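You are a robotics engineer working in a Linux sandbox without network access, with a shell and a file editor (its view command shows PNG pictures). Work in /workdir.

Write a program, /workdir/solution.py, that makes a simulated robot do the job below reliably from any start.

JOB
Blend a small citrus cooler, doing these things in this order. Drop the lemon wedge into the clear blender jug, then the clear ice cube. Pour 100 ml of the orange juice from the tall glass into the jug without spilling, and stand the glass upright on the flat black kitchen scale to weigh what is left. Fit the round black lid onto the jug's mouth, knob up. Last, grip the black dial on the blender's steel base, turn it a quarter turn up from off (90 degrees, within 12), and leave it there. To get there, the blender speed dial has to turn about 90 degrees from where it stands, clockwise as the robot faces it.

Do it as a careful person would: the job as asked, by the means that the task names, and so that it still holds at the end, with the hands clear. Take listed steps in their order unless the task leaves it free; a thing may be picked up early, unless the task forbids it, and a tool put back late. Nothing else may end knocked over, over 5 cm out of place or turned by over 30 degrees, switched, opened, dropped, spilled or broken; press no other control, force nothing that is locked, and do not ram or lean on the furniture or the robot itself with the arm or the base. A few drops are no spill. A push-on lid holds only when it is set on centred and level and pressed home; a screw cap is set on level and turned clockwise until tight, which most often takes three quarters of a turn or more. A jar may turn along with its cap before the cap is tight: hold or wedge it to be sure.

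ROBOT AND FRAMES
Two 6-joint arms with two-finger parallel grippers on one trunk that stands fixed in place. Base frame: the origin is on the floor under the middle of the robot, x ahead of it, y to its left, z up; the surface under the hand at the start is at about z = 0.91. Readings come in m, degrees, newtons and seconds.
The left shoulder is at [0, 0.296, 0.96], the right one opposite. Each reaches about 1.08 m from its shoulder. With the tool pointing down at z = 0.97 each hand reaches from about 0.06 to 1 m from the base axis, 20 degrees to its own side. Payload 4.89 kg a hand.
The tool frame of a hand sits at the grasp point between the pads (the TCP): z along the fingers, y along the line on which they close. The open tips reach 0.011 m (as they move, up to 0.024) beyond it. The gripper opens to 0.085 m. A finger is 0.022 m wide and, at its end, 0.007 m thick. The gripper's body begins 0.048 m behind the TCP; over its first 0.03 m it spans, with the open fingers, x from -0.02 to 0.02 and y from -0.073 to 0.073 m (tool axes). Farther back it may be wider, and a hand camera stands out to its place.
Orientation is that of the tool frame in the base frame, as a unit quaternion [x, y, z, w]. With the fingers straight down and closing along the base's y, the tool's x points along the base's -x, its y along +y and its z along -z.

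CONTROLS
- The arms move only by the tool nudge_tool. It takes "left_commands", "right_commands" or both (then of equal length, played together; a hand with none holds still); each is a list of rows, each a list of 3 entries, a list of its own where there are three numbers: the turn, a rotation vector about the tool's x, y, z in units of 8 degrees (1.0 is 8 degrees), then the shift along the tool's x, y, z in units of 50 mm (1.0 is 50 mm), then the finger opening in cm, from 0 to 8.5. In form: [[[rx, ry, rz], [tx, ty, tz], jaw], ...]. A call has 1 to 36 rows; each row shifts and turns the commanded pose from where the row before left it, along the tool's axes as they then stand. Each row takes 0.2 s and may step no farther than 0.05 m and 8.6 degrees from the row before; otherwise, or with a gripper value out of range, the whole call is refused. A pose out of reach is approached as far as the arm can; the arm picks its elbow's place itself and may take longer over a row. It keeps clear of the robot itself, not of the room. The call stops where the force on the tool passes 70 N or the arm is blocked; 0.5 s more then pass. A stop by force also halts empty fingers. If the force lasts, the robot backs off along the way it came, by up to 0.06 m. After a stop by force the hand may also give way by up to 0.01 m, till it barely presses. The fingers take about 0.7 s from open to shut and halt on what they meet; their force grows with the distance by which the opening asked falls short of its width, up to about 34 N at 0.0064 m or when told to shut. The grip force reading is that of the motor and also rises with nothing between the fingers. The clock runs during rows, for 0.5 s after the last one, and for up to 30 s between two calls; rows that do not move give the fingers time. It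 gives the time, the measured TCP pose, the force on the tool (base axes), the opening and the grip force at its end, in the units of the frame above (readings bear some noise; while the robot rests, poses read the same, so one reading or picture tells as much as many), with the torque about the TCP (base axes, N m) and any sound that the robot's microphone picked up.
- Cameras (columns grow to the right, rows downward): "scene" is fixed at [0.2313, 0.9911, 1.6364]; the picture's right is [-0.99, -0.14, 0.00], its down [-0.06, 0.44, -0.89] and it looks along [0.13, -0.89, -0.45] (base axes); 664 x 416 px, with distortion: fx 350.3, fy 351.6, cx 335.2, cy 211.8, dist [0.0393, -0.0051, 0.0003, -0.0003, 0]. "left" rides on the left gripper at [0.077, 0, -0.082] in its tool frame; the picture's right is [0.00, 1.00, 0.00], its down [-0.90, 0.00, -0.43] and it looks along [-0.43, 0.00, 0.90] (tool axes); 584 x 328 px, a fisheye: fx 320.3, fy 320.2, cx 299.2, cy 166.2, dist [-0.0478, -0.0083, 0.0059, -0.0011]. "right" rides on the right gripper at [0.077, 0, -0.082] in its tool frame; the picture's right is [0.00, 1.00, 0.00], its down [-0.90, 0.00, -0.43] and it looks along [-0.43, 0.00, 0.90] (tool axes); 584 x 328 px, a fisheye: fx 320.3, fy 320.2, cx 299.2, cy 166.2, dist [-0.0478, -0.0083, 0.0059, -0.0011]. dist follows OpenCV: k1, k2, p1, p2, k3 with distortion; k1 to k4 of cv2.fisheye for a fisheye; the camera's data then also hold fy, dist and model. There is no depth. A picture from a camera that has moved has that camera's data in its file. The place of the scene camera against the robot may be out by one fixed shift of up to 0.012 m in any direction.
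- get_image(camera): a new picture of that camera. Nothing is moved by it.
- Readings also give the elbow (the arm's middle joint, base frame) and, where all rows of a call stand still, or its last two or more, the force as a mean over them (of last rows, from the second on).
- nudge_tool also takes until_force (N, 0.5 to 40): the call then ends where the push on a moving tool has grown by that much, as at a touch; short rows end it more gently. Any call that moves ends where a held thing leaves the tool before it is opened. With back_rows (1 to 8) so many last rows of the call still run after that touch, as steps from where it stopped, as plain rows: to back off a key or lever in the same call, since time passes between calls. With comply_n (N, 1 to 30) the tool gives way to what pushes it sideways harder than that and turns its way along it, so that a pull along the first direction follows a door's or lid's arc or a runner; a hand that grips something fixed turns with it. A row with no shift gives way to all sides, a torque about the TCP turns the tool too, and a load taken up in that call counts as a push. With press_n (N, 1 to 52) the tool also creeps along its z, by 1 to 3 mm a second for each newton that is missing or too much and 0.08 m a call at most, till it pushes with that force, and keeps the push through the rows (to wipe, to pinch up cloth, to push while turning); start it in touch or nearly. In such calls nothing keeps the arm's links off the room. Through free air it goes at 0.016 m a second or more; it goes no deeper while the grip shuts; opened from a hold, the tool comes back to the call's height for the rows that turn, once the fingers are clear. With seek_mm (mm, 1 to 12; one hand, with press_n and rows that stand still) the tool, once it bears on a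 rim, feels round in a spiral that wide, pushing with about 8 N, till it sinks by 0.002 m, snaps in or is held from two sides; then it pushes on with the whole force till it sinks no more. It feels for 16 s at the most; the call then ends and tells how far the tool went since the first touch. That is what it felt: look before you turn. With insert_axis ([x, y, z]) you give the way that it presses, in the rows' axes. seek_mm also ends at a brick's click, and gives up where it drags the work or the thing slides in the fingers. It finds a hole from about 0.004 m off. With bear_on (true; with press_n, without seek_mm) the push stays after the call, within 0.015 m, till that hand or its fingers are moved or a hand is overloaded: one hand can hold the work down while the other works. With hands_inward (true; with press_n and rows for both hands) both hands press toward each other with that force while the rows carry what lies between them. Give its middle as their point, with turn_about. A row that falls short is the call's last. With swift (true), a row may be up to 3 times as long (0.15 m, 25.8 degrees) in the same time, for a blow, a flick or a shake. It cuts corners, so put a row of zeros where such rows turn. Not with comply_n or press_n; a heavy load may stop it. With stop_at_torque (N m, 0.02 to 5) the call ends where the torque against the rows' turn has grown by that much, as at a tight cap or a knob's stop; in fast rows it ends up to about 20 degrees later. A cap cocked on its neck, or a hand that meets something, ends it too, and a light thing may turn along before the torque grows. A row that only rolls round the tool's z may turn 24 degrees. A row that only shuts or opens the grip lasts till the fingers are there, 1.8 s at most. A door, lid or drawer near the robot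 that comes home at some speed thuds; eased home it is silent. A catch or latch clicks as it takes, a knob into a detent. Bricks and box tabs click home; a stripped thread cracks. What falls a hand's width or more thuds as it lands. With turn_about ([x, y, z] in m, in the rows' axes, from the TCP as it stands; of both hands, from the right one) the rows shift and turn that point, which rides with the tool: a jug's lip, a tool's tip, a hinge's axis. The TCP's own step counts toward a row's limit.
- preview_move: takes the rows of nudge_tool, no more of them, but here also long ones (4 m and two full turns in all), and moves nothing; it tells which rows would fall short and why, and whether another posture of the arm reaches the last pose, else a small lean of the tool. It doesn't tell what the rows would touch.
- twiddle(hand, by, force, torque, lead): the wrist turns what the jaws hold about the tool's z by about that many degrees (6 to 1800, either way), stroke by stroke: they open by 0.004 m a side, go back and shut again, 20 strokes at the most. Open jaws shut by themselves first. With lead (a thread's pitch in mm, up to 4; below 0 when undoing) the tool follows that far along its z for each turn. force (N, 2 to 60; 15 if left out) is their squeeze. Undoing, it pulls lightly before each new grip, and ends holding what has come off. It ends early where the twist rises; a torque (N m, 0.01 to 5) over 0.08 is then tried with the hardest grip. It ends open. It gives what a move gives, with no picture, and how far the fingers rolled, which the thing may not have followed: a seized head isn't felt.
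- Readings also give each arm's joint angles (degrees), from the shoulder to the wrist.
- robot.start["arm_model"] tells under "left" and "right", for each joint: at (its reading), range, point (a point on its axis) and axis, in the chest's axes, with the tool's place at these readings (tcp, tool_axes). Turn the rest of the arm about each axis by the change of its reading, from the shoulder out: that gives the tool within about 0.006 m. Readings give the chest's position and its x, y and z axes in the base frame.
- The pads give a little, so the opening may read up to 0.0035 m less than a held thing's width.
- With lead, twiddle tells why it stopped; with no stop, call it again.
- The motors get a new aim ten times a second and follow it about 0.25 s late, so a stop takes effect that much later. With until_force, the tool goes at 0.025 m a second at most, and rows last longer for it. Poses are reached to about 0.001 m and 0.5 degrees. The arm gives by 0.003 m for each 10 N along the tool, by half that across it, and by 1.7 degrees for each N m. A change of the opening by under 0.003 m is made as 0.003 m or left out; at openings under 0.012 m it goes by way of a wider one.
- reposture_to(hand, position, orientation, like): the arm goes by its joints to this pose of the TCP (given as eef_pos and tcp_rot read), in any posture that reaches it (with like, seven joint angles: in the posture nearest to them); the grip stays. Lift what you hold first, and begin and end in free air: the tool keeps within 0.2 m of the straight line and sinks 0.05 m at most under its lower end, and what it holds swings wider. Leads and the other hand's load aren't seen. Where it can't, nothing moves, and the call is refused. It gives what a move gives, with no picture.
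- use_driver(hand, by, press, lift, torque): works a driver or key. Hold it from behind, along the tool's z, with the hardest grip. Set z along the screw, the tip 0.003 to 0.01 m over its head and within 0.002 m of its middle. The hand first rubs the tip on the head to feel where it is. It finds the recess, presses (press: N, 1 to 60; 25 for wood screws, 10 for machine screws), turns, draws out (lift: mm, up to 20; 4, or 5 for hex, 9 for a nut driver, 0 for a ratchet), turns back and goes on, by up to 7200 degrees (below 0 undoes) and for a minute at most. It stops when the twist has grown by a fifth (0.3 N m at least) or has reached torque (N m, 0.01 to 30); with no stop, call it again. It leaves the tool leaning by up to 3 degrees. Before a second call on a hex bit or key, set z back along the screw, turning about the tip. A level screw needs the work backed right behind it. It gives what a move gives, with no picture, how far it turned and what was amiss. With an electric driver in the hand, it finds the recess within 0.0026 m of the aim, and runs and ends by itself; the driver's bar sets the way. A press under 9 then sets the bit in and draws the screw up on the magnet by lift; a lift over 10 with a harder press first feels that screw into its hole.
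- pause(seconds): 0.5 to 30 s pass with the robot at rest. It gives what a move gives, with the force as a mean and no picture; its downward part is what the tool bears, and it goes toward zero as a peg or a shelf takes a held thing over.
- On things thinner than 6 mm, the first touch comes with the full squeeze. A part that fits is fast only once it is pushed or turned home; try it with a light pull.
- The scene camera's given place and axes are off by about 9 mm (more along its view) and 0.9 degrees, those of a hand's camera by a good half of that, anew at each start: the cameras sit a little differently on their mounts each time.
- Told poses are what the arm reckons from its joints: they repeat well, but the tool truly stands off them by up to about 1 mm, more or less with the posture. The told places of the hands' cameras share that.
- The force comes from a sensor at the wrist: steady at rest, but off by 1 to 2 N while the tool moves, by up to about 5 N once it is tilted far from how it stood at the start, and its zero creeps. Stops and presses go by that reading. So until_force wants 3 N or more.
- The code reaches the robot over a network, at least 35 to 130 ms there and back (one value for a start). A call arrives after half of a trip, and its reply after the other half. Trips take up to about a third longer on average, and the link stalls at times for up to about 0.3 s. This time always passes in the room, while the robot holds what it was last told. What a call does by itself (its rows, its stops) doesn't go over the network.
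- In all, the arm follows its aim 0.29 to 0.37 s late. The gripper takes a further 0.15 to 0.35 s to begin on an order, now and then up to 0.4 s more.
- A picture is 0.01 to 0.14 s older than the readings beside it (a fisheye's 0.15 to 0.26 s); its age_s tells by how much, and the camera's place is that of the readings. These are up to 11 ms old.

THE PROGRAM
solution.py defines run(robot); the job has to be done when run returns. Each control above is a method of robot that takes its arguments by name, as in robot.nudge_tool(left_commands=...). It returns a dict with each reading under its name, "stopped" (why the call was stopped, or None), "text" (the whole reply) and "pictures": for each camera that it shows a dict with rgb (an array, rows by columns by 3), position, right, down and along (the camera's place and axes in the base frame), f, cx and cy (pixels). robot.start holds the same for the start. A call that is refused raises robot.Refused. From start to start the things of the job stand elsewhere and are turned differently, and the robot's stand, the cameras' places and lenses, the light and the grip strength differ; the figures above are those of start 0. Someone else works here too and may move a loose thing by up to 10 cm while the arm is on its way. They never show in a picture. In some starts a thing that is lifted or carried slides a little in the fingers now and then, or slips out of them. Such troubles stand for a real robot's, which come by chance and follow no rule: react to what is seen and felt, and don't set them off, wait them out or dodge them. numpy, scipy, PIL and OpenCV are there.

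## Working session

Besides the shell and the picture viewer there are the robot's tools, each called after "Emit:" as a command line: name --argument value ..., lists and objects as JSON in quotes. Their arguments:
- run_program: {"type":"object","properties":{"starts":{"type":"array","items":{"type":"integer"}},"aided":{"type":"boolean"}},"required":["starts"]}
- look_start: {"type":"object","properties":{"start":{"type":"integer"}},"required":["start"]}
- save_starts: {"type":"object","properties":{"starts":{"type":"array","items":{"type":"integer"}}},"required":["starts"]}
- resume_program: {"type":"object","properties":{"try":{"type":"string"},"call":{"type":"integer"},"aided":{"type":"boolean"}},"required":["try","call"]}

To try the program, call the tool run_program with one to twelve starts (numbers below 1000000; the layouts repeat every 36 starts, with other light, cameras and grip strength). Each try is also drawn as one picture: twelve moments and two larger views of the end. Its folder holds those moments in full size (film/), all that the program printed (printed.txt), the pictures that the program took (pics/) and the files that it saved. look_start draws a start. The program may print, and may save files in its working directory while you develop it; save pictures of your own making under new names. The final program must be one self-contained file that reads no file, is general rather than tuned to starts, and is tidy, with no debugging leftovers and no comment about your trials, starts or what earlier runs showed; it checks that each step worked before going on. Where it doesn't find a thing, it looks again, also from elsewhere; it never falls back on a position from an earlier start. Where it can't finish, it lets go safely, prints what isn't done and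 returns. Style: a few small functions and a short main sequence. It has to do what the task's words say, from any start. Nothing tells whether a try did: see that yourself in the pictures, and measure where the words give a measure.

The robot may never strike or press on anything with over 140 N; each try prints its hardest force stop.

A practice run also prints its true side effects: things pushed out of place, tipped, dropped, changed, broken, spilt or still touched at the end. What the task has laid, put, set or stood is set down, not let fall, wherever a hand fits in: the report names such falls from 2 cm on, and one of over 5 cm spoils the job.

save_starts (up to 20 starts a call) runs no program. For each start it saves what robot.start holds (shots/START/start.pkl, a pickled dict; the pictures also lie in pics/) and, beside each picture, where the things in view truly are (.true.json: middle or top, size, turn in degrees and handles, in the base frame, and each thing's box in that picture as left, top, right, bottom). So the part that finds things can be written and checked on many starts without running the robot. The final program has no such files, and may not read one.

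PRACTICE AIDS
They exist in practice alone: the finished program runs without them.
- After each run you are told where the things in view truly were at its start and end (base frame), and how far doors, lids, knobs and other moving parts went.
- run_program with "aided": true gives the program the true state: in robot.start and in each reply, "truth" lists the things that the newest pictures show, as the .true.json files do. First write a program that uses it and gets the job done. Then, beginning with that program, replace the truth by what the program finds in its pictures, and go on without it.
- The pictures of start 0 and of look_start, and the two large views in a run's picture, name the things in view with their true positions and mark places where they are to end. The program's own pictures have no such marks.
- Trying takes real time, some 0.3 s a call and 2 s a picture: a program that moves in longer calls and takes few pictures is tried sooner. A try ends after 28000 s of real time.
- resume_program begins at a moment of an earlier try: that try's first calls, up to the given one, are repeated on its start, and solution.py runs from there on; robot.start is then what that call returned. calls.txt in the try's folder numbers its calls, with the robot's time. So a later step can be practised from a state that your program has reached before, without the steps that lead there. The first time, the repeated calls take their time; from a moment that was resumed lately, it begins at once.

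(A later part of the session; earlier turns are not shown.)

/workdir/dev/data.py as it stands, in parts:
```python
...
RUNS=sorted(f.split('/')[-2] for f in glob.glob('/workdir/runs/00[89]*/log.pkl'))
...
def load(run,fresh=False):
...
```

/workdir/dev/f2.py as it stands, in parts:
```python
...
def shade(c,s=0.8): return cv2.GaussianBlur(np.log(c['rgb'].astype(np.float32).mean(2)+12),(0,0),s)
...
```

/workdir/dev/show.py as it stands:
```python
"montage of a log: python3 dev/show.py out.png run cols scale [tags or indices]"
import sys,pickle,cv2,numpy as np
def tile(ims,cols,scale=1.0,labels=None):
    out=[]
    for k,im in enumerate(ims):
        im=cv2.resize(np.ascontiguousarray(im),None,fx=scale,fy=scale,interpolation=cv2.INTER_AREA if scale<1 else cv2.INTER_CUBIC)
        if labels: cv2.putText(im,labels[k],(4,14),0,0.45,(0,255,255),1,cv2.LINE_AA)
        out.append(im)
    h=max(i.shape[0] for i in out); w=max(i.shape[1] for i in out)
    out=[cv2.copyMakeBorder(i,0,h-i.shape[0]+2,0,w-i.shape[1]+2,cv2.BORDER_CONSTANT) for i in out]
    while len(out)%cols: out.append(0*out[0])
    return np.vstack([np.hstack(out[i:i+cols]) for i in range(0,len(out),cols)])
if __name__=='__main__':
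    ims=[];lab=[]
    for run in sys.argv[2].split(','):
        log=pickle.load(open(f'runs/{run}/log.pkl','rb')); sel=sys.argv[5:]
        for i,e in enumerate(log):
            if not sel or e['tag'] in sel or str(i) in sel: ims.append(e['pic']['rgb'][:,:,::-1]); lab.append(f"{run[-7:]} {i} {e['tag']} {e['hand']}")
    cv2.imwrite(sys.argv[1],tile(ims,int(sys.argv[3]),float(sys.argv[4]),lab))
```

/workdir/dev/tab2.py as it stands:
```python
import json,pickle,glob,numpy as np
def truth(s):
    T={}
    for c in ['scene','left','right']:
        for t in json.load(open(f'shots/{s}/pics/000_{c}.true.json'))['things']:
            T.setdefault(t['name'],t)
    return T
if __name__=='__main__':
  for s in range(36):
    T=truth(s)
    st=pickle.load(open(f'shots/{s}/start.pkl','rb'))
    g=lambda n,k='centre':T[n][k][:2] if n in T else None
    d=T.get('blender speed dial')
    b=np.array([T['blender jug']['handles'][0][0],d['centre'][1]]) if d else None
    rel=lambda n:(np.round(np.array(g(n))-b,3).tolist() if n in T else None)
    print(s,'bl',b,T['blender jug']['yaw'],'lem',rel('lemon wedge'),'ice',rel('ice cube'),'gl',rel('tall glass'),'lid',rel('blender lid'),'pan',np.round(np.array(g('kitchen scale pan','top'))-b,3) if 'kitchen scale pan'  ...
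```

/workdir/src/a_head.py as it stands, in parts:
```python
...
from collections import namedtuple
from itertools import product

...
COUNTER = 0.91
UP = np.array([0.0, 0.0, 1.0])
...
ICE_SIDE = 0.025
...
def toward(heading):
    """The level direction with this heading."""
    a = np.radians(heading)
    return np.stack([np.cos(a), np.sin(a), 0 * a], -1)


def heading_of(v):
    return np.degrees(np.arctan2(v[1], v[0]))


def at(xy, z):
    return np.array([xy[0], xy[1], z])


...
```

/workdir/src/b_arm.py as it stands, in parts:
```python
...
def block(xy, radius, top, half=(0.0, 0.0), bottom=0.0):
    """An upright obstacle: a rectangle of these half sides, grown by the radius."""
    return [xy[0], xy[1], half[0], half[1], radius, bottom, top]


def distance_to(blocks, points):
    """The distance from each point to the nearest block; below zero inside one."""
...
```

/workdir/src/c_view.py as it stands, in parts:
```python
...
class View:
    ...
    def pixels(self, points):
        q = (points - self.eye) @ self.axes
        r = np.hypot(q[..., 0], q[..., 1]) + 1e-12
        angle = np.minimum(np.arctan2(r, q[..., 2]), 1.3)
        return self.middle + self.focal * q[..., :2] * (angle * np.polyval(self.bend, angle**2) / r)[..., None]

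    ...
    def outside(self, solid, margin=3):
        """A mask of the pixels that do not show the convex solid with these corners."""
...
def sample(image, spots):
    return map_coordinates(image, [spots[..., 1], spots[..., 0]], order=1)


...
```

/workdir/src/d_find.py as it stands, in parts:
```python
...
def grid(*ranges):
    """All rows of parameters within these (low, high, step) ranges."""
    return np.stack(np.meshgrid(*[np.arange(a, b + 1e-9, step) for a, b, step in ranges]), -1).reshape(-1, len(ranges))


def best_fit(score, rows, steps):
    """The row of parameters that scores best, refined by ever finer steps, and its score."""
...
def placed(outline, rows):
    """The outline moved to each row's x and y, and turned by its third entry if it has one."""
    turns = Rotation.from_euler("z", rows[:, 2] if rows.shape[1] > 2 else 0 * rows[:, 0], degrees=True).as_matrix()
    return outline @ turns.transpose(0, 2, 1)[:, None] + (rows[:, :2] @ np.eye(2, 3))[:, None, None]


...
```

```bash
cd /workdir && python3 dev/tab2.py; ls shots | tr '\n' ' '; ls runs
```

```text
0 bl [0.55 0.02] -90.0 lem [-0.178, -0.173] ice [-0.162, -0.023] gl [-0.06, -0.17] lid [-0.124, 0.342] pan [-0.004 -0.32 ] Rz 1.4758 1.4747 []
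1 bl [0.6  0.02] -90.0 lem [-0.198, -0.13] ice [-0.165, 0.244] gl [-0.191, -0.211] lid [-0.174, 0.356] pan [-0.004 -0.32 ] Rz 1.4758 1.4756 []
2 bl [0.6  0.07] -90.0 lem [-0.212, -0.268] ice [-0.199, 0.285] gl [-0.14, -0.151] lid [-0.182, 0.069] pan [-0.004 -0.32 ] Rz 1.2296 1.4756 []
3 bl [0.65 0.02] -90.0 lem [-0.147, -0.046] ice [-0.146, 0.052] gl [-0.06, -0.17] lid [-0.141, 0.227] pan [-0.004 -0.32 ] Rz 1.4754 1.4754 []
4 bl [0.65 0.12] -90.0 lem [-0.208, -0.29] ice [-0.137, -0.021] gl [-0.126, -0.148] lid [-0.13, 0.244] pan [-0.004 -0.32 ] Rz 1.2297 1.4755 []
5 bl [0.55 0.02] -90.0 lem [-0.182, -0.106] ice [-0.165, 0.09] gl [-0.06, -0.17] lid [-0.096, 0.229] pan [-0.004 -0.32 ] Rz 1.4752 1.4755 []
6 bl [0.6  0.02] -90.0 lem [-0.158, -0.09] ice [-0.099, 0.269] gl [-0.024, -0.176] lid [-0.12, 0.13] pan [-0.004 -0.32 ] Rz 1.4757 1.4753 []
7 bl [0.6  0.07] -90.0 lem [-0.215, -0.088] ice [-0.119, -0.095] gl [-0.197, -0.215] lid [-0.1, 0.217] pan [-0.004 -0.32 ] Rz 1.4755 1.4761 []
8 bl [0.55 0.07] -90.0 lem [-0.21, -0.082] ice [-0.013, 0.133] gl [-0.09, -0.178] lid [-0.167, 0.2] pan [-0.004 -0.32 ] Rz 1.2294 1.4756 []
9 bl [0.6  0.02] -90.0 lem [0.021, -0.158] ice [-0.176, 0.187] gl [-0.142, -0.073] lid [-0.129, 0.337] pan [-0.004 -0.32 ] Rz 1.4755 1.4757 []
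10 bl [0.65 0.07] -90.0 lem [-0.158, -0.037] ice [-0.225, -0.052] gl [-0.203, -0.215] lid [-0.168, 0.221] pan [-0.004 -0.32 ] Rz 1.4757 1.4759 []
11 bl [0.6  0.12] -90.0 lem [-0.18, -0.161] ice [-0.001, 0.184] gl [-0.016, -0.179] lid [-0.12, 0.13] pan [-0.004 -0.32 ] Rz 1.2299 1.4762 []
12 bl [0.55 0.07] -90.0 lem [-0.204, -0.173] ice [-0.166, -0.013] gl [-0.078, -0.18] lid [-0.117, 0.311] pan [-0.004 -0.32 ] Rz 1.4749 1.476 []
13 bl [0.55 0.12] -90.0 lem [0.054, -0.135] ice [0.001, 0.195] gl [-0.06, -0.17] lid [-0.177, 0.236] pan [-0.004 -0.32 ] Rz 1.4758 1.4763 []
14 bl [0.65 0.07] -90.0 lem [-0.191, -0.217] ice [-0.123, 0.074] gl [-0.068, -0.186] lid [-0.135, 0.298] pan [-0.004 -0.32 ] Rz 1.2297 1.4759 []
15 bl [0.6  0.07] -90.0 lem [-0.202, -0.004] ice [-0.131, -0.091] gl [-0.144, -0.174] lid [-0.054, 0.181] pan [-0.004 -0.32 ] Rz 1.4755 1.4756 []
16 bl [0.6  0.07] -90.0 lem [-0.18, -0.285] ice [-0.172, 0.012] gl [-0.06, -0.17] lid [-0.173, 0.188] pan [-0.004 -0.32 ] Rz 1.4757 1.4752 []
17 bl [0.55 0.07] -90.0 lem [-0.137, -0.126] ice [-0.21, 0.015] gl [-0.06, -0.17] lid [-0.104, 0.227] pan [-0.004 -0.32 ] Rz 1.4757 1.476 []
18 bl [0.6  0.02] -90.0 lem [-0.139, -0.108] ice [-0.224, 0.08] gl [-0.06, -0.17] lid [-0.142, 0.244] pan [-0.004 -0.32 ] Rz 1.4753 1.2297 ['kettle lid', 'kettle switch', 'kettle', 'enamel mug', 'kettle base']
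19 bl [0.6  0.07] -90.0 lem [-0.164, -0.036] ice [0.024, 0.113] gl [-0.031, -0.176] lid [-0.115, 0.257] pan [-0.004 -0.32 ] Rz 1.23 1.4758 []
20 bl [0.6  0.12] -90.0 lem [-0.144, -0.122] ice [-0.161, 0.244] gl [-0.06, -0.17] lid [-0.12, 0.13] pan [-0.004 -0.32 ] Rz 1.2296 1.476 []
21 bl [0.65 0.12] -90.0 lem [-0.201, -0.154] ice [-0.17, -0.067] gl [-0.019, -0.183] lid [-0.112, 0.238] pan [-0.004 -0.32 ] Rz 1.2297 1.4757 []
22 bl [0.6  0.02] -90.0 lem [-0.148, -0.155] ice [-0.204, 0.231] gl [-0.039, -0.17] lid [-0.093, 0.173] pan [-0.004 -0.32 ] Rz 1.4756 1.4756 []
23 bl [0.65 0.07] -90.0 lem [-0.162, -0.078] ice [-0.146, -0.15] gl [-0.042, -0.177] lid [-0.134, 0.203] pan [-0.004 -0.32 ] Rz 1.2298 1.4761 []
24 bl [0.55 0.02] -90.0 lem [-0.165, -0.271] ice [-0.2, 0.238] gl [-0.06, -0.17] lid [-0.08, 0.224] pan [-0.004 -0.32 ] Rz 1.2292 1.476 ['blender cord', 'blender plug']
25 bl [0.6  0.07] -90.0 lem [-0.217, -0.073] ice [-0.226, 0.048] gl [-0.044, -0.178] lid [-0.096, 0.264] pan [-0.004 -0.32 ] Rz 1.4756 1.476 []
26 bl [0.65 0.12] -90.0 lem [-0.159, -0.113] ice [-0.183, -0.18] gl [-0.058, -0.182] lid [-0.096, 0.216] pan [-0.004 -0.32 ] Rz 1.4752 1.476 []
27 bl [0.6  0.07] -90.0 lem [-0.194, -0.063] ice [-0.114, -0.069] gl [-0.144, -0.155] lid [-0.142, 0.25] pan [-0.004 -0.32 ] Rz 1.2305 1.4757 []
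28 bl [0.6  0.07] -90.0 lem [-0.208, -0.279] ice [-0.206, -0.156] gl [-0.06, -0.17] lid [-0.16, 0.352] pan [-0.004 -0.32 ] Rz 1.4754 1.4756 []
29 bl [0.6  0.07] -90.0 lem [-0.193, -0.247] ice [-0.124, -0.015] gl [-0.06, -0.17] lid [-0.15, 0.287] pan [-0.004 -0.32 ] Rz 1.4755 1.4757 []
30 bl [0.6  0.07] -90.0 lem [-0.198, -0.273] ice [-0.219, -0.155] gl [-0.134, -0.07] lid [-0.091, 0.192] pan [-0.004 -0.32 ] Rz 1.4754 1.4755 []
31 bl [0.65 0.07] -90.0 lem [-0.231, -0.358] ice [-0.227, -0.127] gl [-0.151, -0.135] lid [-0.099, 0.316] pan [-0.004 -0.32 ] Rz 1.2288 1.4757 []
32 bl [0.6  0.07] -90.0 lem [-0.181, -0.053] ice [-0.141, 0.271] gl [-0.016, -0.183] lid [-0.023, 0.185] pan [-0.004 -0.32 ] Rz 1.2295 1.4753 []
33 bl [0.55 0.07] -90.0 lem [-0.175, -0.026] ice [-0.166, -0.139] gl [-0.192, -0.219] lid [-0.157, 0.23] pan [-0.004 -0.32 ] Rz 1.2297 1.4759 []
34 bl [0.55 0.07] -90.0 lem [-0.203, -0.051] ice [-0.13, -0.03] gl [-0.027, -0.184] lid [-0.096, 0.255] pan [-0.004 -0.32 ] Rz 1.4758 1.4757 []
35 bl [0.55 0.02] -90.0 lem [-0.186, -0.041] ice [-0.207, -0.1] gl [-0.031, -0.18] lid [-0.153, 0.287] pan [-0.004 -0.32 ] Rz 1.2294 1.4756 ['blender cord', 'blender plug']
0 1 10 11 117 12 121 13 14 15 157 16 17 18 19 193 2 20 21 22 229 23 24 25 26 265 27 28 29 3 30 31 32 33 34 35 373 4 40 44 45 47 49 5 55 56 57 6 62 7 8 81 83 85 9 91 003_start9
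004_start5
005_start5
006_start5
007_start3
008_start13
008_start19
008_start22
008_start27
009_start361
009_start362
009_start367
009_start368
009_start369
009_start371
009_start373
009_start376
009_start378
009_start384
009_start390
009_start391
```

```bash
cd /workdir/dev && cat > p7.py <<'EOF'
from data import *
ims=[];lab=[]
for run in RUNS:
    V=load(run)
    if len(V)<10: continue
    t=V[8].T['lemon wedge']; P=np.array(t['centre']); W=[]
    if run.endswith('19'): print(t)
    for v in V[:12]:
        uv=v.pixels(P); 
        if sample(v.free,uv[None])[0]>0.9 and v.tag not in('held','dropped'): W.append((v.tag,np.linalg.norm(v.eye-P),v))
    a=sorted([w for w in W if w[0] in('home','start')],key=lambda w:w[1])[:2]; s=sorted([w for w in W if w[0]=='search'],key=lambda w:w[1])[:1]; b=[w for w in W if w[0] in('close_lemon','hover_lemon')]
    for w in a+[None]*(2-len(a))+s+[None]*(1-len(s))+b+[None]*(3-len(b)):
        if w is None: ims.append(np.zeros((100,100,3),np.uint8)); lab.append(''); continue
        v=w[2]; uv=v.pixels(P); r=int(0.06*320/w[1]); c=cv2.getRectSubPix(v.raw[:,:,::-1].copy(),(2*r,2*r),tuple(uv.astype(float)))
        ims.append(cv2.resize(c,(100,100),interpolation=cv2.INTER_CUBIC)); lab.append('%s %d'%(run[9:],v.i))
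cv2.imwrite('v.png',tile(ims,12,1.3,lab))
EOF
python3 p7.py
```

```text
{'name': 'lemon wedge', 'centre': [0.436, 0.034, 0.918], 'corners': [[0.473, 0.039, 0.911], [0.461, 0.051, 0.911], [0.407, 0.025, 0.911], [0.408, 0.009, 0.911]], 'top_z': 0.935}
```

View /workdir/dev/v.png

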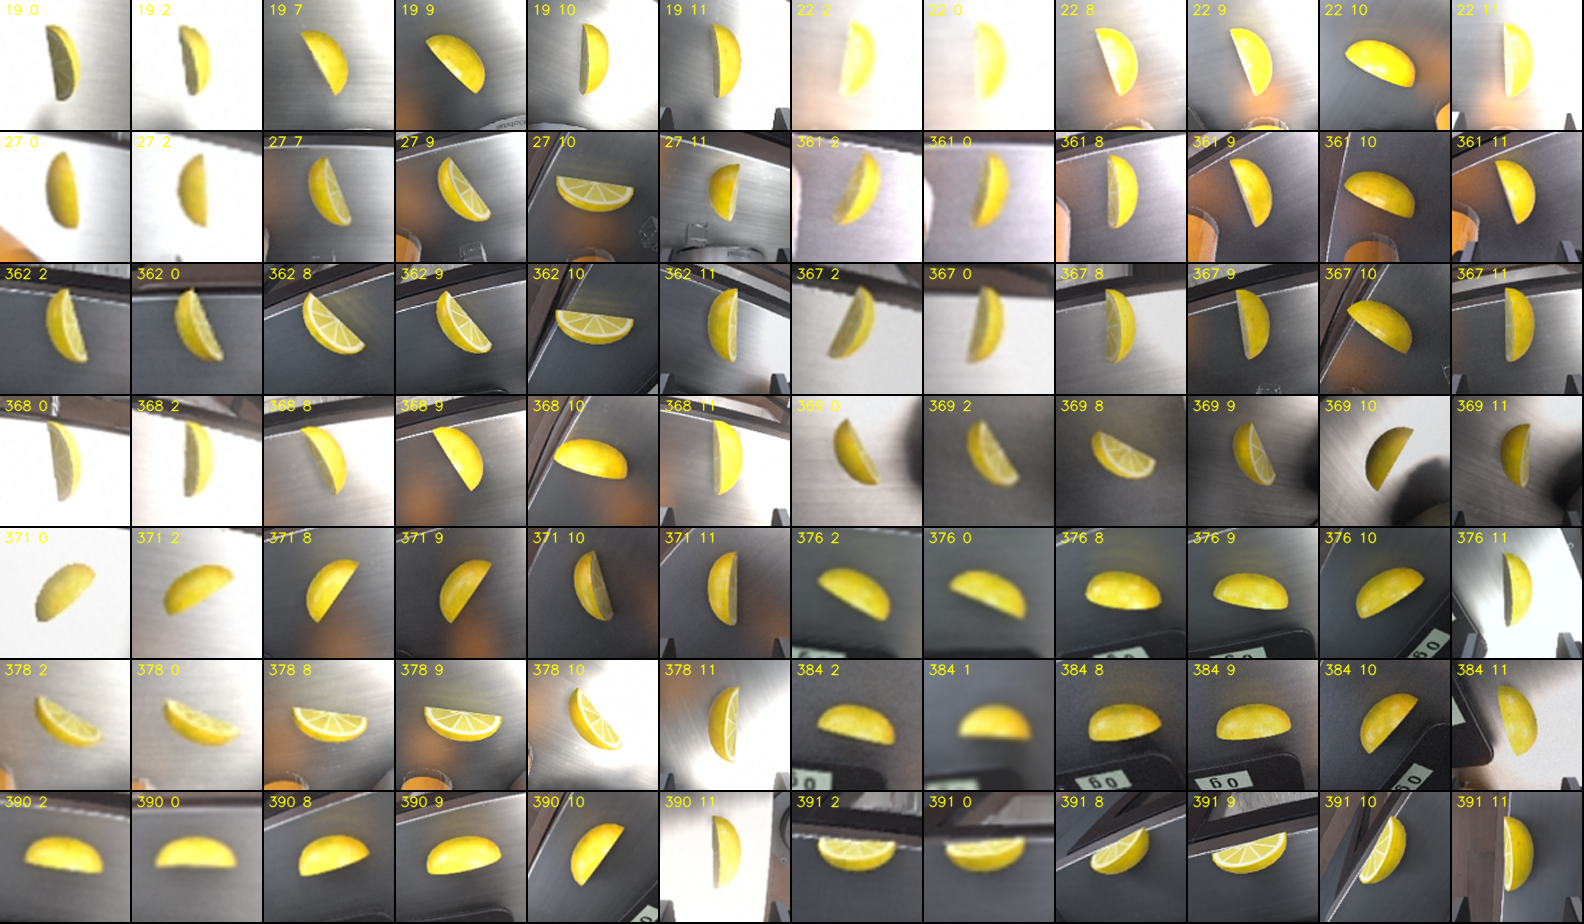

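```bash
cd /workdir/dev && cat > p8.py <<'EOF'
from data import *
ims=[];lab=[]
for run in RUNS:
    V=load(run)
    if len(V)<10: continue
    for v in V:
        if v.tag!='close_ice': continue
        P=np.array(v.T['ice cube']['centre']); uv=v.pixels(P); r=int(0.04*320/np.linalg.norm(v.eye-P)); c=cv2.getRectSubPix(v.raw[:,:,::-1].copy(),(2*r,2*r),tuple(uv.astype(float)))
        ims.append(cv2.resize(c,(200,200),interpolation=cv2.INTER_CUBIC)); lab.append('%s %d'%(run[9:],v.i))
    if run.endswith('19'): print(v.T['ice cube'])
cv2.imwrite('v.png',tile(ims,7,1.0,lab))
EOF
python3 p8.py
```

```text
{'name': 'ice cube', 'centre': [0.635, 0.071, 1.099], 'size': [0.025, 0.025, 0.025], 'yaw': 11.0, 'tilt': 70, 'foot_top_z': [1.083, 1.116]}
```

View /workdir/dev/v.png

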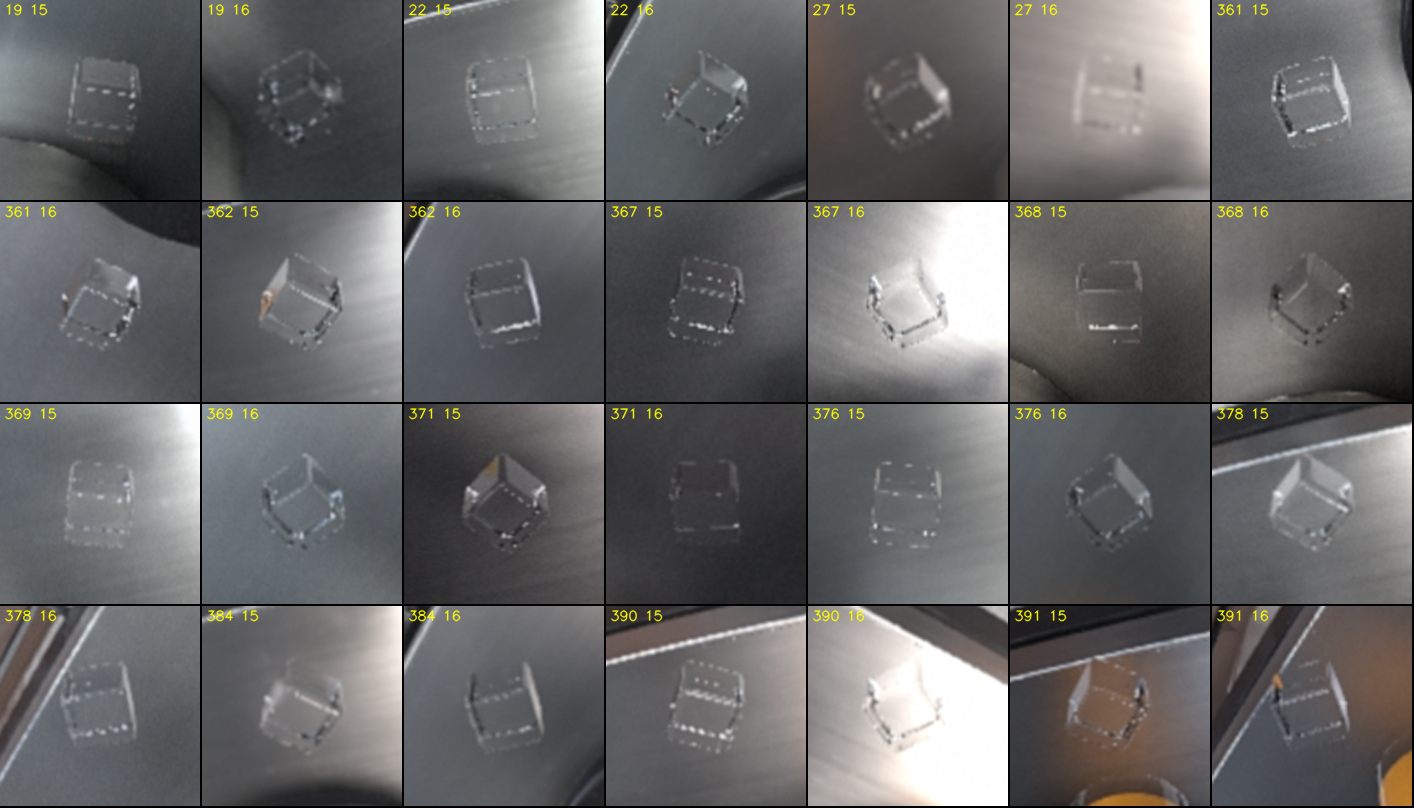

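```bash
cd /workdir && python3 - <<'EOF'
s=open('src/d_find.py').read()
s+='''

def counter_mask(view, edge, blocks):
    """A mask of the pixels that show the bare counter: behind its front edge and not hidden by a block."""
    rows, columns = np.indices(view.shade.shape)
    ground = view.ground(np.stack([columns, rows], -1), COUNTER)
    mask = view.free * (ground[..., 0] > edge + 0.006) * (np.linalg.norm(ground - view.eye, axis=-1) < 0.9)
    around = toward(np.arange(7.5, 360, 15))
    for x, y, half_x, half_y, radius, bottom, top in blocks:
        ring = [x, y, 0] + np.sign(around) * [half_x, half_y, 0] + (radius + 0.002) * around
        mask *= view.outside(np.vstack([ring + max(bottom, COUNTER) * UP, ring + top * UP]))
    return mask


def yellow_patches(view):
    """The outlines, in pixels, of yellow patches of a lemon wedge's size."""
    red, green, blue = view.rgb.transpose(2, 0, 1)
    yellow = view.counter * (2 * green - red - blue) / (view.rgb.max(2) + 20) > 0.15
    contours = [c[:, 0] for c in cv2.findContours(np.uint8(yellow), cv2.RETR_EXTERNAL, cv2.CHAIN_APPROX_NONE)[0]]
    return [c for c in contours if 5e-4 < cv2.contourArea(np.float32(view.ground(c, COUNTER + 0.012)[:, :2])) < 4e-3]


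def fit_lemon(views):
    """The wedge's middle and turn from its outline in the views, and the share of the outline that fits."""
    patches = [(view, patch, view.ground(patch, COUNTER + 0.012).mean(0)) for view in views for patch in yellow_patches(view)]
    if not patches:
        return None, 0.0
    places = np.array([place for *_, place in patches])
    near = cdist(places, places) < 0.02
    near = near[near.sum(1).argmax()]
    along, around = np.radians(grid((0, 180, 15), (0, LEMON[2], LEMON[2] / 5))).T
    wedge = np.c_[LEMON[0] * np.cos(along), LEMON[1] * np.sin(along) * np.cos(around) - 0.0105,
                  LEMON[1] * np.sin(along) * np.sin(around) + COUNTER]
    ways = toward(np.arange(0, 360, 15))[:, :2].T

    def misfit(row):
        points = placed(wedge[:, None], row[None])[0, :, 0]
        return np.concatenate([((view.pixels(points) @ ways).max(0) - (patch @ ways).max(0) - 0.5)
                               * np.linalg.norm(place - view.eye) / view.focal[0]
                               for (view, patch, place), used in zip(patches, near) if used])
    fits = [least_squares(misfit, [*places[near, :2].mean(0), turn], loss="soft_l1", f_scale=0.001, x_scale=[1, 1, 2000])
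            for turn in range(0, 360, 90)]
    fit = min(fits, key=lambda fit: fit.cost)
    return fit.x, np.mean(np.abs(fit.fun) < 0.003)


def glints(view):
    """How much each pixel stands out as a fine line or speck, from 0 to 1."""
    grey = np.sqrt(view.rgb.mean(2) + 30)
    fine = grey - cv2.GaussianBlur(grey, (0, 0), 1.2)
    fine = cv2.GaussianBlur(fine**2, (0, 0), 0.8)
    return fine / (fine + GK * np.median(fine[view.rgb.min(2) < 245]) + GF)


def fit_ice(views, rows):
    """The ice cube's middle and turn: its edges glint, and the counter round it is smooth."""
    half = ICE_SIDE / 2 - 0.001
    wire = np.array([np.roll([a, b, c], k) for a, b, c, k in product((-0.7, 0, 0.7), (-1, 1), (-1, 1), range(3))])
    ring = np.r_[0.031 * toward(np.arange(0, 360, 20)), 0.038 * toward(np.arange(10, 360, 20))]
    points = np.r_[half * wire, ring] + (COUNTER + ICE_SIDE / 2) * UP
    layers = [(view, glints(view), view.counter * (view.rgb.min(2) < 248)) for view in views]

    @lru_cache(None)
    def softened(k, width):
        return cv2.GaussianBlur(layers[k][1] * layers[k][2], (0, 0), width) if width else layers[k][1] * layers[k][2]

    def score(rows, blur):
        total = seen = 0.0
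        for k, (view, _, mask) in enumerate(layers):
            spots = view.pixels(placed(points[:, None], rows)[:, :, 0])
            glint, shown = (np.reshape(sample(image, spots), (len(rows), 2, -1)).mean(2)
                            for image in (softened(k, round(400 * blur)), mask))
            weight = (0.25 / np.linalg.norm(rows[:, :2] @ np.eye(2, 3) + COUNTER * UP - view.eye, axis=1))**2
            total = total + weight * (glint[:, 0] - RK * glint[:, 1] * shown[:, 0] / (shown[:, 1] + 0.01))
            seen = seen + weight * shown[:, 0]
        return total / np.maximum(seen, 0.6)
    return best_fit(score, rows, (0.004, 0.004, 24))
LEMON=[0.034,0.028,63]; GK=8; GF=0.0002; RK=1.0
'''
open('src/d_find.py','w').write(s)
s=open('src/a_head.py').read()
s=s.replace("from itertools import product","from functools import lru_cache\nfrom itertools import product")
open('src/a_head.py','w').write(s)
EOF
cd dev && cat >> data.py <<'EOF'
def things(T,B,skip=()):
    B=B[:2]
    b=[block(B,0.087,1.06),block(B,0.07,1.268),block(B+[-0.095,0],0.018,1.013,bottom=0.975),
       block(B+[0,-0.08],0.012,1.25,(0,0.03),1.115),block(B+[0.118,0.418],0.09,1.13),block(B+[0.118,0.31],0.025,1.11),block(B+[0.02,0.36],0.02,0.96),
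       block(B+[-0.15,0.515],0.045,0.99,(0,0.015)),block(B+[-0.022,-0.32],0,0.93,(0.11,0.085))]
    b.append(block(T['tall glass']['centre'],0.033,1.06))
    b+=[block(T['blender lid']['centre'],0.074,0.935),block(T['blender lid']['centre'],0.026,0.95)]
    if 'lemon' not in skip and T['lemon wedge']['centre'][2]<1: b.append(block(T['lemon wedge']['centre'],0.036,0.93))
    return b
def lemon_truth(t):
    c=np.array(t['corners']); i,j=np.unravel_index(np.linalg.norm(c[:,None]-c,axis=-1).argmax(),(len(c),len(c)))
    return np.r_[t['centre'][:2],heading_of(c[i]-c[j])]
EOF
cat > p9.py <<'EOF'
from data import *
import time
for run in RUNS:
    V=load(run)
    if len(V)<10: continue
    T=V[8].T; B=V[0].B
    for v in V[:12]: v.counter=counter_mask(v,B[0]-0.247,things(T,B,('lemon',)))
    lt=lemon_truth(T['lemon wedge']); out=run[9:]+'\t'; t=time.time()
    for sel in (V[:4],[v for v in V if v.tag=='close_lemon'][:1],[v for v in V if v.tag=='close_lemon'],[v for v in V if v.tag=='hover_lemon']):
        r,s=fit_lemon(sel)
        out+='| none ' if r is None else '|%5.1f %5.1f %4.0f (%.2f) %s'%(*(r[:2]-lt[:2])*1000,(r[2]-lt[2]+90)%180-90,s,''.join(str(len(yellow_patches(v))) for v in sel))
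    print(out,round(time.time()-t,1))
EOF
python3 p9.py
```

```text
19	| -3.4  -0.1    0 (0.62) 1111| -1.7  -1.3    4 (0.67) 1| -1.4  -1.8    1 (0.73) 11| -1.3  -1.4    2 (0.88) 1 0.2
22	| -2.4   0.4    1 (0.54) 1111| -1.7  -0.3    0 (0.71) 1| -1.8  -0.1    1 (0.69) 11| -2.0  -1.3   -0 (0.79) 1 0.2
27	|  0.1  -0.2    2 (0.78) 1111| -1.6   1.2    1 (0.79) 1| -0.9   1.5    1 (0.68) 12| -1.7   1.0    2 (1.00) 1 0.2
361	| -3.2   3.5    3 (0.71) 1111| -2.7   1.0    1 (0.88) 1| -2.6   1.0    1 (0.83) 11| -3.1   0.5   -0 (0.79) 1 0.2
362	|  3.9  -1.3    1 (0.70) 1111|  3.9   0.2    5 (0.88) 1|  3.7   0.3    4 (0.64) 12|  3.2   0.2    4 (0.92) 1 0.2
367	|  2.3   0.5   -1 (0.66) 1111|  3.4  -0.1   -4 (0.83) 1|  3.1  -0.1   -5 (0.81) 11|  3.4   0.9   -5 (0.88) 1 0.2
368	| -1.3   2.9    3 (0.68) 1111|  0.1   0.6    1 (0.79) 1|  0.1   0.4    1 (0.73) 11|  0.1   0.4    0 (1.00) 1 0.2
369	| -2.0  -1.6    2 (0.81) 1110| -0.2   1.5   -1 (0.58) 2| -0.4   1.4    1 (0.75) 21| -1.4   0.3    1 (1.00) 1 0.2
371	| -2.9  -0.3    1 (0.78) 1111| -0.9   1.0   -0 (0.67) 1| -1.2   1.4   -0 (0.83) 11| -1.0   0.9   -0 (0.88) 1 0.2
376	|  4.6   0.6  -10 (0.42) 1111| -1.1  -1.7    2 (0.58) 1|  0.6   1.0   -5 (0.50) 11|  0.3  -1.7    2 (0.96) 1 0.2
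378	|  2.1   1.2   -0 (0.76) 1111|  0.6   1.4   -1 (0.65) 2|  0.9   1.7   -1 (0.59) 22| -0.0   0.4    0 (0.83) 1 0.2
384	|  0.2   1.8   -8 (0.44) 0111| -0.7   0.2   -3 (0.58) 1| -0.7   0.7   -1 (0.56) 11|  0.1  -1.8    1 (0.79) 1 0.2
390	| -0.3  -0.4   -4 (0.36) 1111|  0.3   1.5   -5 (0.71) 1| -0.1   1.4   -2 (0.62) 11|  0.0  -2.3    2 (1.00) 1 0.2
391	|  0.2  -2.2   -5 (0.69) 1111|  0.0  -2.3   -3 (0.50) 2| -0.1  -1.3   -4 (0.68) 21| -0.3  -1.1   -4 (0.88) 1 0.2
```

```bash
cd /workdir/dev && cat > p10.py <<'EOF'
from data import *
ways = toward(np.arange(0, 360, 15))[:, :2].T
for run in RUNS:
    V=load(run)
    if len(V)<10: continue
    T=V[8].T; B=V[0].B; W=[v for v in V[6:12]]
    for v in W: v.counter=counter_mask(v,B[0]-0.247,things(T,B,('lemon',)))
    r,s=fit_lemon(W)
    P=[(v,p) for v in W for p in yellow_patches(v) if np.linalg.norm(v.ground(p,0.922).mean(0)[:2]-r[:2])<0.02]
    def mis(x):
        along, around = np.radians(grid((0, 180, 15), (0, 1, .2))*[1,x[5]]).T
        rad=x[4]*np.abs(np.sin(along))**x[6]
        w=np.c_[x[3]*np.cos(along),rad*np.cos(around)-0.0105,rad*np.sin(around)+COUNTER]
        pts=placed(w[:,None],x[None,:3])[0,:,0]
        return np.concatenate([((v.pixels(pts)@ways).max(0)-(p@ways).max(0)+0.5)*np.linalg.norm(v.eye-at(r,0.92))/320 for v,p in P])
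    f=least_squares(mis,np.r_[r,0.034,0.028,63,1],loss='soft_l1',f_scale=0.0007,x_scale=[1,1,2000,1,1,2000,30]); lt=lemon_truth(T['lemon wedge'])
    print(run[9:],len(P),((f.x[:2]-lt[:2])*1000).round(1),f.x[3:],np.median(abs(f.fun)).round(4),T['lemon wedge']['top_z'])
EOF
python3 p10.py
```

```text
19 6 [-1.3 -0.5] [ 0.0357  0.0258 80.2656  0.8162] 0.0004 0.935
22 6 [-0.9 -0.8] [ 0.036   0.028  72.5609  0.8074] 0.0006 0.935
27 7 [1.  0.2] [ 0.0361  0.0262 71.7847  0.8777] 0.0007 0.935
361 6 [-2.1  2.6] [ 0.0351  0.0252 80.8782  0.7875] 0.0004 0.935
362 6 [ 3.5 -0.3] [ 0.0334  0.0254 72.199   0.6276] 0.0013 0.935
367 6 [1.2 1. ] [ 0.028   0.0243 79.2958  0.243 ] 0.0009 0.935
368 6 [-0.2  0.4] [ 0.034   0.0268 77.0689  0.669 ] 0.0006 0.935
369 6 [-0.9 -1.3] [ 0.0337  0.0248 79.3699  0.7018] 0.0009 0.935
371 6 [-1.5 -0.3] [ 0.0358  0.0262 77.2963  0.8374] 0.0004 0.935
376 5 [ 0.8 -0.2] [ 0.0369  0.0286 75.6155  0.9414] 0.0006 0.935
378 8 [1.8 0.8] [ 0.0361  0.026  73.545   0.8831] 0.0008 0.935
384 6 [ 0.  -0.6] [ 0.0366  0.0288 74.1936  0.9177] 0.0005 0.935
390 6 [0.3 0. ] [ 0.0364  0.028  76.1474  0.9281] 0.0005 0.935
391 7 [ 1.3 -2.2] [ 0.0364  0.0254 81.1286  0.9352] 0.0005 0.935/workdir/dev/p10.py:12: RuntimeWarning: divide by zero encountered in power
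  rad=x[4]*np.abs(np.sin(along))**x[6]
/workdir/dev/p10.py:13: RuntimeWarning: invalid value encountered in multiply
  w=np.c_[x[3]*np.cos(along),rad*np.cos(around)-0.0105,rad*np.sin(around)+COUNTER]
src:460: RuntimeWarning: invalid value encountered in matmul
```

```bash
cd /workdir && python3 - <<'EOF'
s=open('src/d_find.py').read()
old=s[s.index("    along, around = np.radians(grid((0, 180, 15), (0, LEMON[2]"):s.index("    ways = toward")]
s=s.replace(old,'''    along, around = np.radians(grid((0, 180, 15), (0, 75, 15))).T
    radius = 0.0265 * np.abs(np.sin(along))**0.85
    wedge = np.c_[0.036 * np.cos(along), radius * np.cos(around) - 0.0105, radius * np.sin(around) + COUNTER]
''').replace("(patch @ ways).max(0) - 0.5)","(patch @ ways).max(0) + 0.5)").replace("LEMON=[0.034,0.028,63]; ","")
open('src/d_find.py','w').write(s)
EOF
cd dev && cat > p11.py <<'EOF'
from data import *
import data,time
for a in sys.argv[1:]: k,v=a.split('='); setattr(data,k,float(v))
for run in RUNS:
    V=load(run)
    if len(V)<10: continue
    T=V[8].T; B=V[0].B; P=np.array(T['ice cube']['centre'][:2]); yaw=T['ice cube']['yaw']; t=time.time(); out=run[9:]+'\t'
    for v in V[:18]:
        if v.tag in('search','close_ice','hover_ice','home'): v.counter=counter_mask(v,B[0]-0.247,things(v.T,B))
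    area=grid((B[0]-0.24,B[0]+0.12,0.005),(B[1]-0.45,B[1]+0.42,0.005),(0,0,1)); area=area[distance_to(things(T,B),np.c_[area[:,:2],0*area[:,0]+0.92])>0.01]
    far=np.linalg.norm(area[:,:2]-P,axis=1)>0.04
    tag=lambda *t:[v for v in V[:18] if v.tag in t]
    for sel in (tag('search'),tag('close_ice')[:1],tag('close_ice'),tag('hover_ice')):
        rows=area if len(sel)>2 else grid((P[0]-.06,P[0]+.06,0.004),(P[1]-.06,P[1]+.06,0.004),(0,45,45))
        r,s=fit_ice(sel,rows); r2,s2=fit_ice(sel,area[far])
        out+='|%5.1f %5.1f %3.0f (%.2f %.2f) '%(*(r[:2]-P)*1000,(r[2]-yaw+45)%90-45,s,s2 if np.linalg.norm(r2[:2]-P)>0.02 else 0)
    print(out,round(time.time()-t,1))
EOF
python3 p11.py
```

```text
19	| -1.5  -1.0   3 (0.38 0.20) |  1.5   0.8   4 (0.69 0.28) |  0.3   0.0  -3 (0.62 0.28) |  0.3  -0.2 -14 (0.74 0.25)  2.0
22	|  1.3  -0.7  -4 (0.58 0.20) |  0.0  -0.2  -2 (0.62 0.31) |-48.5  58.5   5 (0.70 0.26) |-48.3 -51.2   6 (0.49 0.51)  1.9
27	| -0.2   0.0   1 (0.55 0.50) |  1.5   1.8   4 (0.77 0.35) |  0.0   0.5   7 (0.68 0.30) | -1.8  -1.7 -22 (0.69 0.30)  2.0
361	| -0.2  -0.7  -8 (0.60 0.29) |  0.8  -0.5 -10 (0.66 0.34) |  0.5   0.0   3 (0.62 0.29) |  0.3  -0.5  -2 (0.49 0.51)  1.9
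362	|  0.0  -0.7   4 (0.61 0.49) | -0.2  -0.5   8 (0.70 0.33) |  0.3  -0.5   5 (0.71 0.26) |-53.2 -53.5 -43 (0.73 0.62)  1.9
367	|  0.8  -1.0   4 (0.59 0.48) | -1.0   0.0  12 (0.63 0.41) | -1.2   0.5   6 (0.56 0.41) | -2.0   0.8   6 (0.55 0.31)  2.0
368	| -1.2  -2.5  -5 (0.44 0.43) | -0.7   0.0  -0 (0.44 0.39) | -1.0   1.3   4 (0.44 0.35) |  0.5  -0.2  -5 (0.54 0.36)  1.9
369	| -0.7   0.8 -11 (0.50 0.21) |  0.0  -1.5  -0 (0.53 0.27) | -0.5   0.0   2 (0.51 0.27) |  0.0   0.5   6 (0.46 0.49)  2.0
371	| -3.2  -0.5  -7 (0.43 0.19) | -1.2   0.3   5 (0.64 0.15) | -0.2   0.3   0 (0.52 0.30) | -6.8   0.3  24 (0.12 0.51)  1.9
376	| -1.5   0.8  -2 (0.63 0.35) |  0.3  -0.3   6 (0.64 0.29) |  0.0  -0.3   2 (0.65 0.29) | -0.5   0.0  -8 (0.60 0.34)  2.0
378	| -0.5  -0.2  19 (0.50 0.22) | -2.5  -1.2  -0 (0.57 0.20) | -0.7   0.0   2 (0.53 0.40) | -8.2   2.5 -41 (0.42 0.50)  1.9
384	|  0.3  -1.5   6 (0.55 0.28) |  1.3   0.0   5 (0.60 0.34) |-52.5  63.5 -44 (0.84 0.37) |  0.0  -0.2  -2 (0.65 0.31)  2.0
390	| -0.2  -0.2   1 (0.54 0.28) | -0.5  -0.2   7 (0.67 0.23) | -0.2  -0.5   8 (0.59 0.42) |-33.0 -47.5  30 (0.54 0.48)  2.0
391	| -1.8  -1.2   1 (0.65 0.40) | -9.5  -0.2  19 (0.67 0.19) | -2.0  -0.2  -0 (0.66 0.24) | -5.5   2.0   1 (0.76 0.32)  1.9
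```

```bash
cd /workdir/dev && cat > p12.py <<'EOF'
from data import *
ims=[];lab=[]
for run,i in [('009_start362',17),('009_start368',5),('009_start384',16),('008_start27',7),('009_start367',7),('009_start371',17)]:
    V=load(run); v=V[i]; B=V[0].B; v.counter=counter_mask(v,B[0]-0.247,things(v.T,B)); g=glints(v)
    m=(v.counter*(v.rgb.min(2)<248))
    ims+=[np.ascontiguousarray(v.raw[:,:,::-1]),np.uint8(np.dstack([g*255*m+(1-m)*(60+g*100),g*255*m+(1-m)*g*100,g*255*m]))]; lab+=[run+' %d'%i,'']
cv2.imwrite('v.png',tile(ims,4,0.75,lab))
EOF
python3 p12.py
```

```text
(no output)
```

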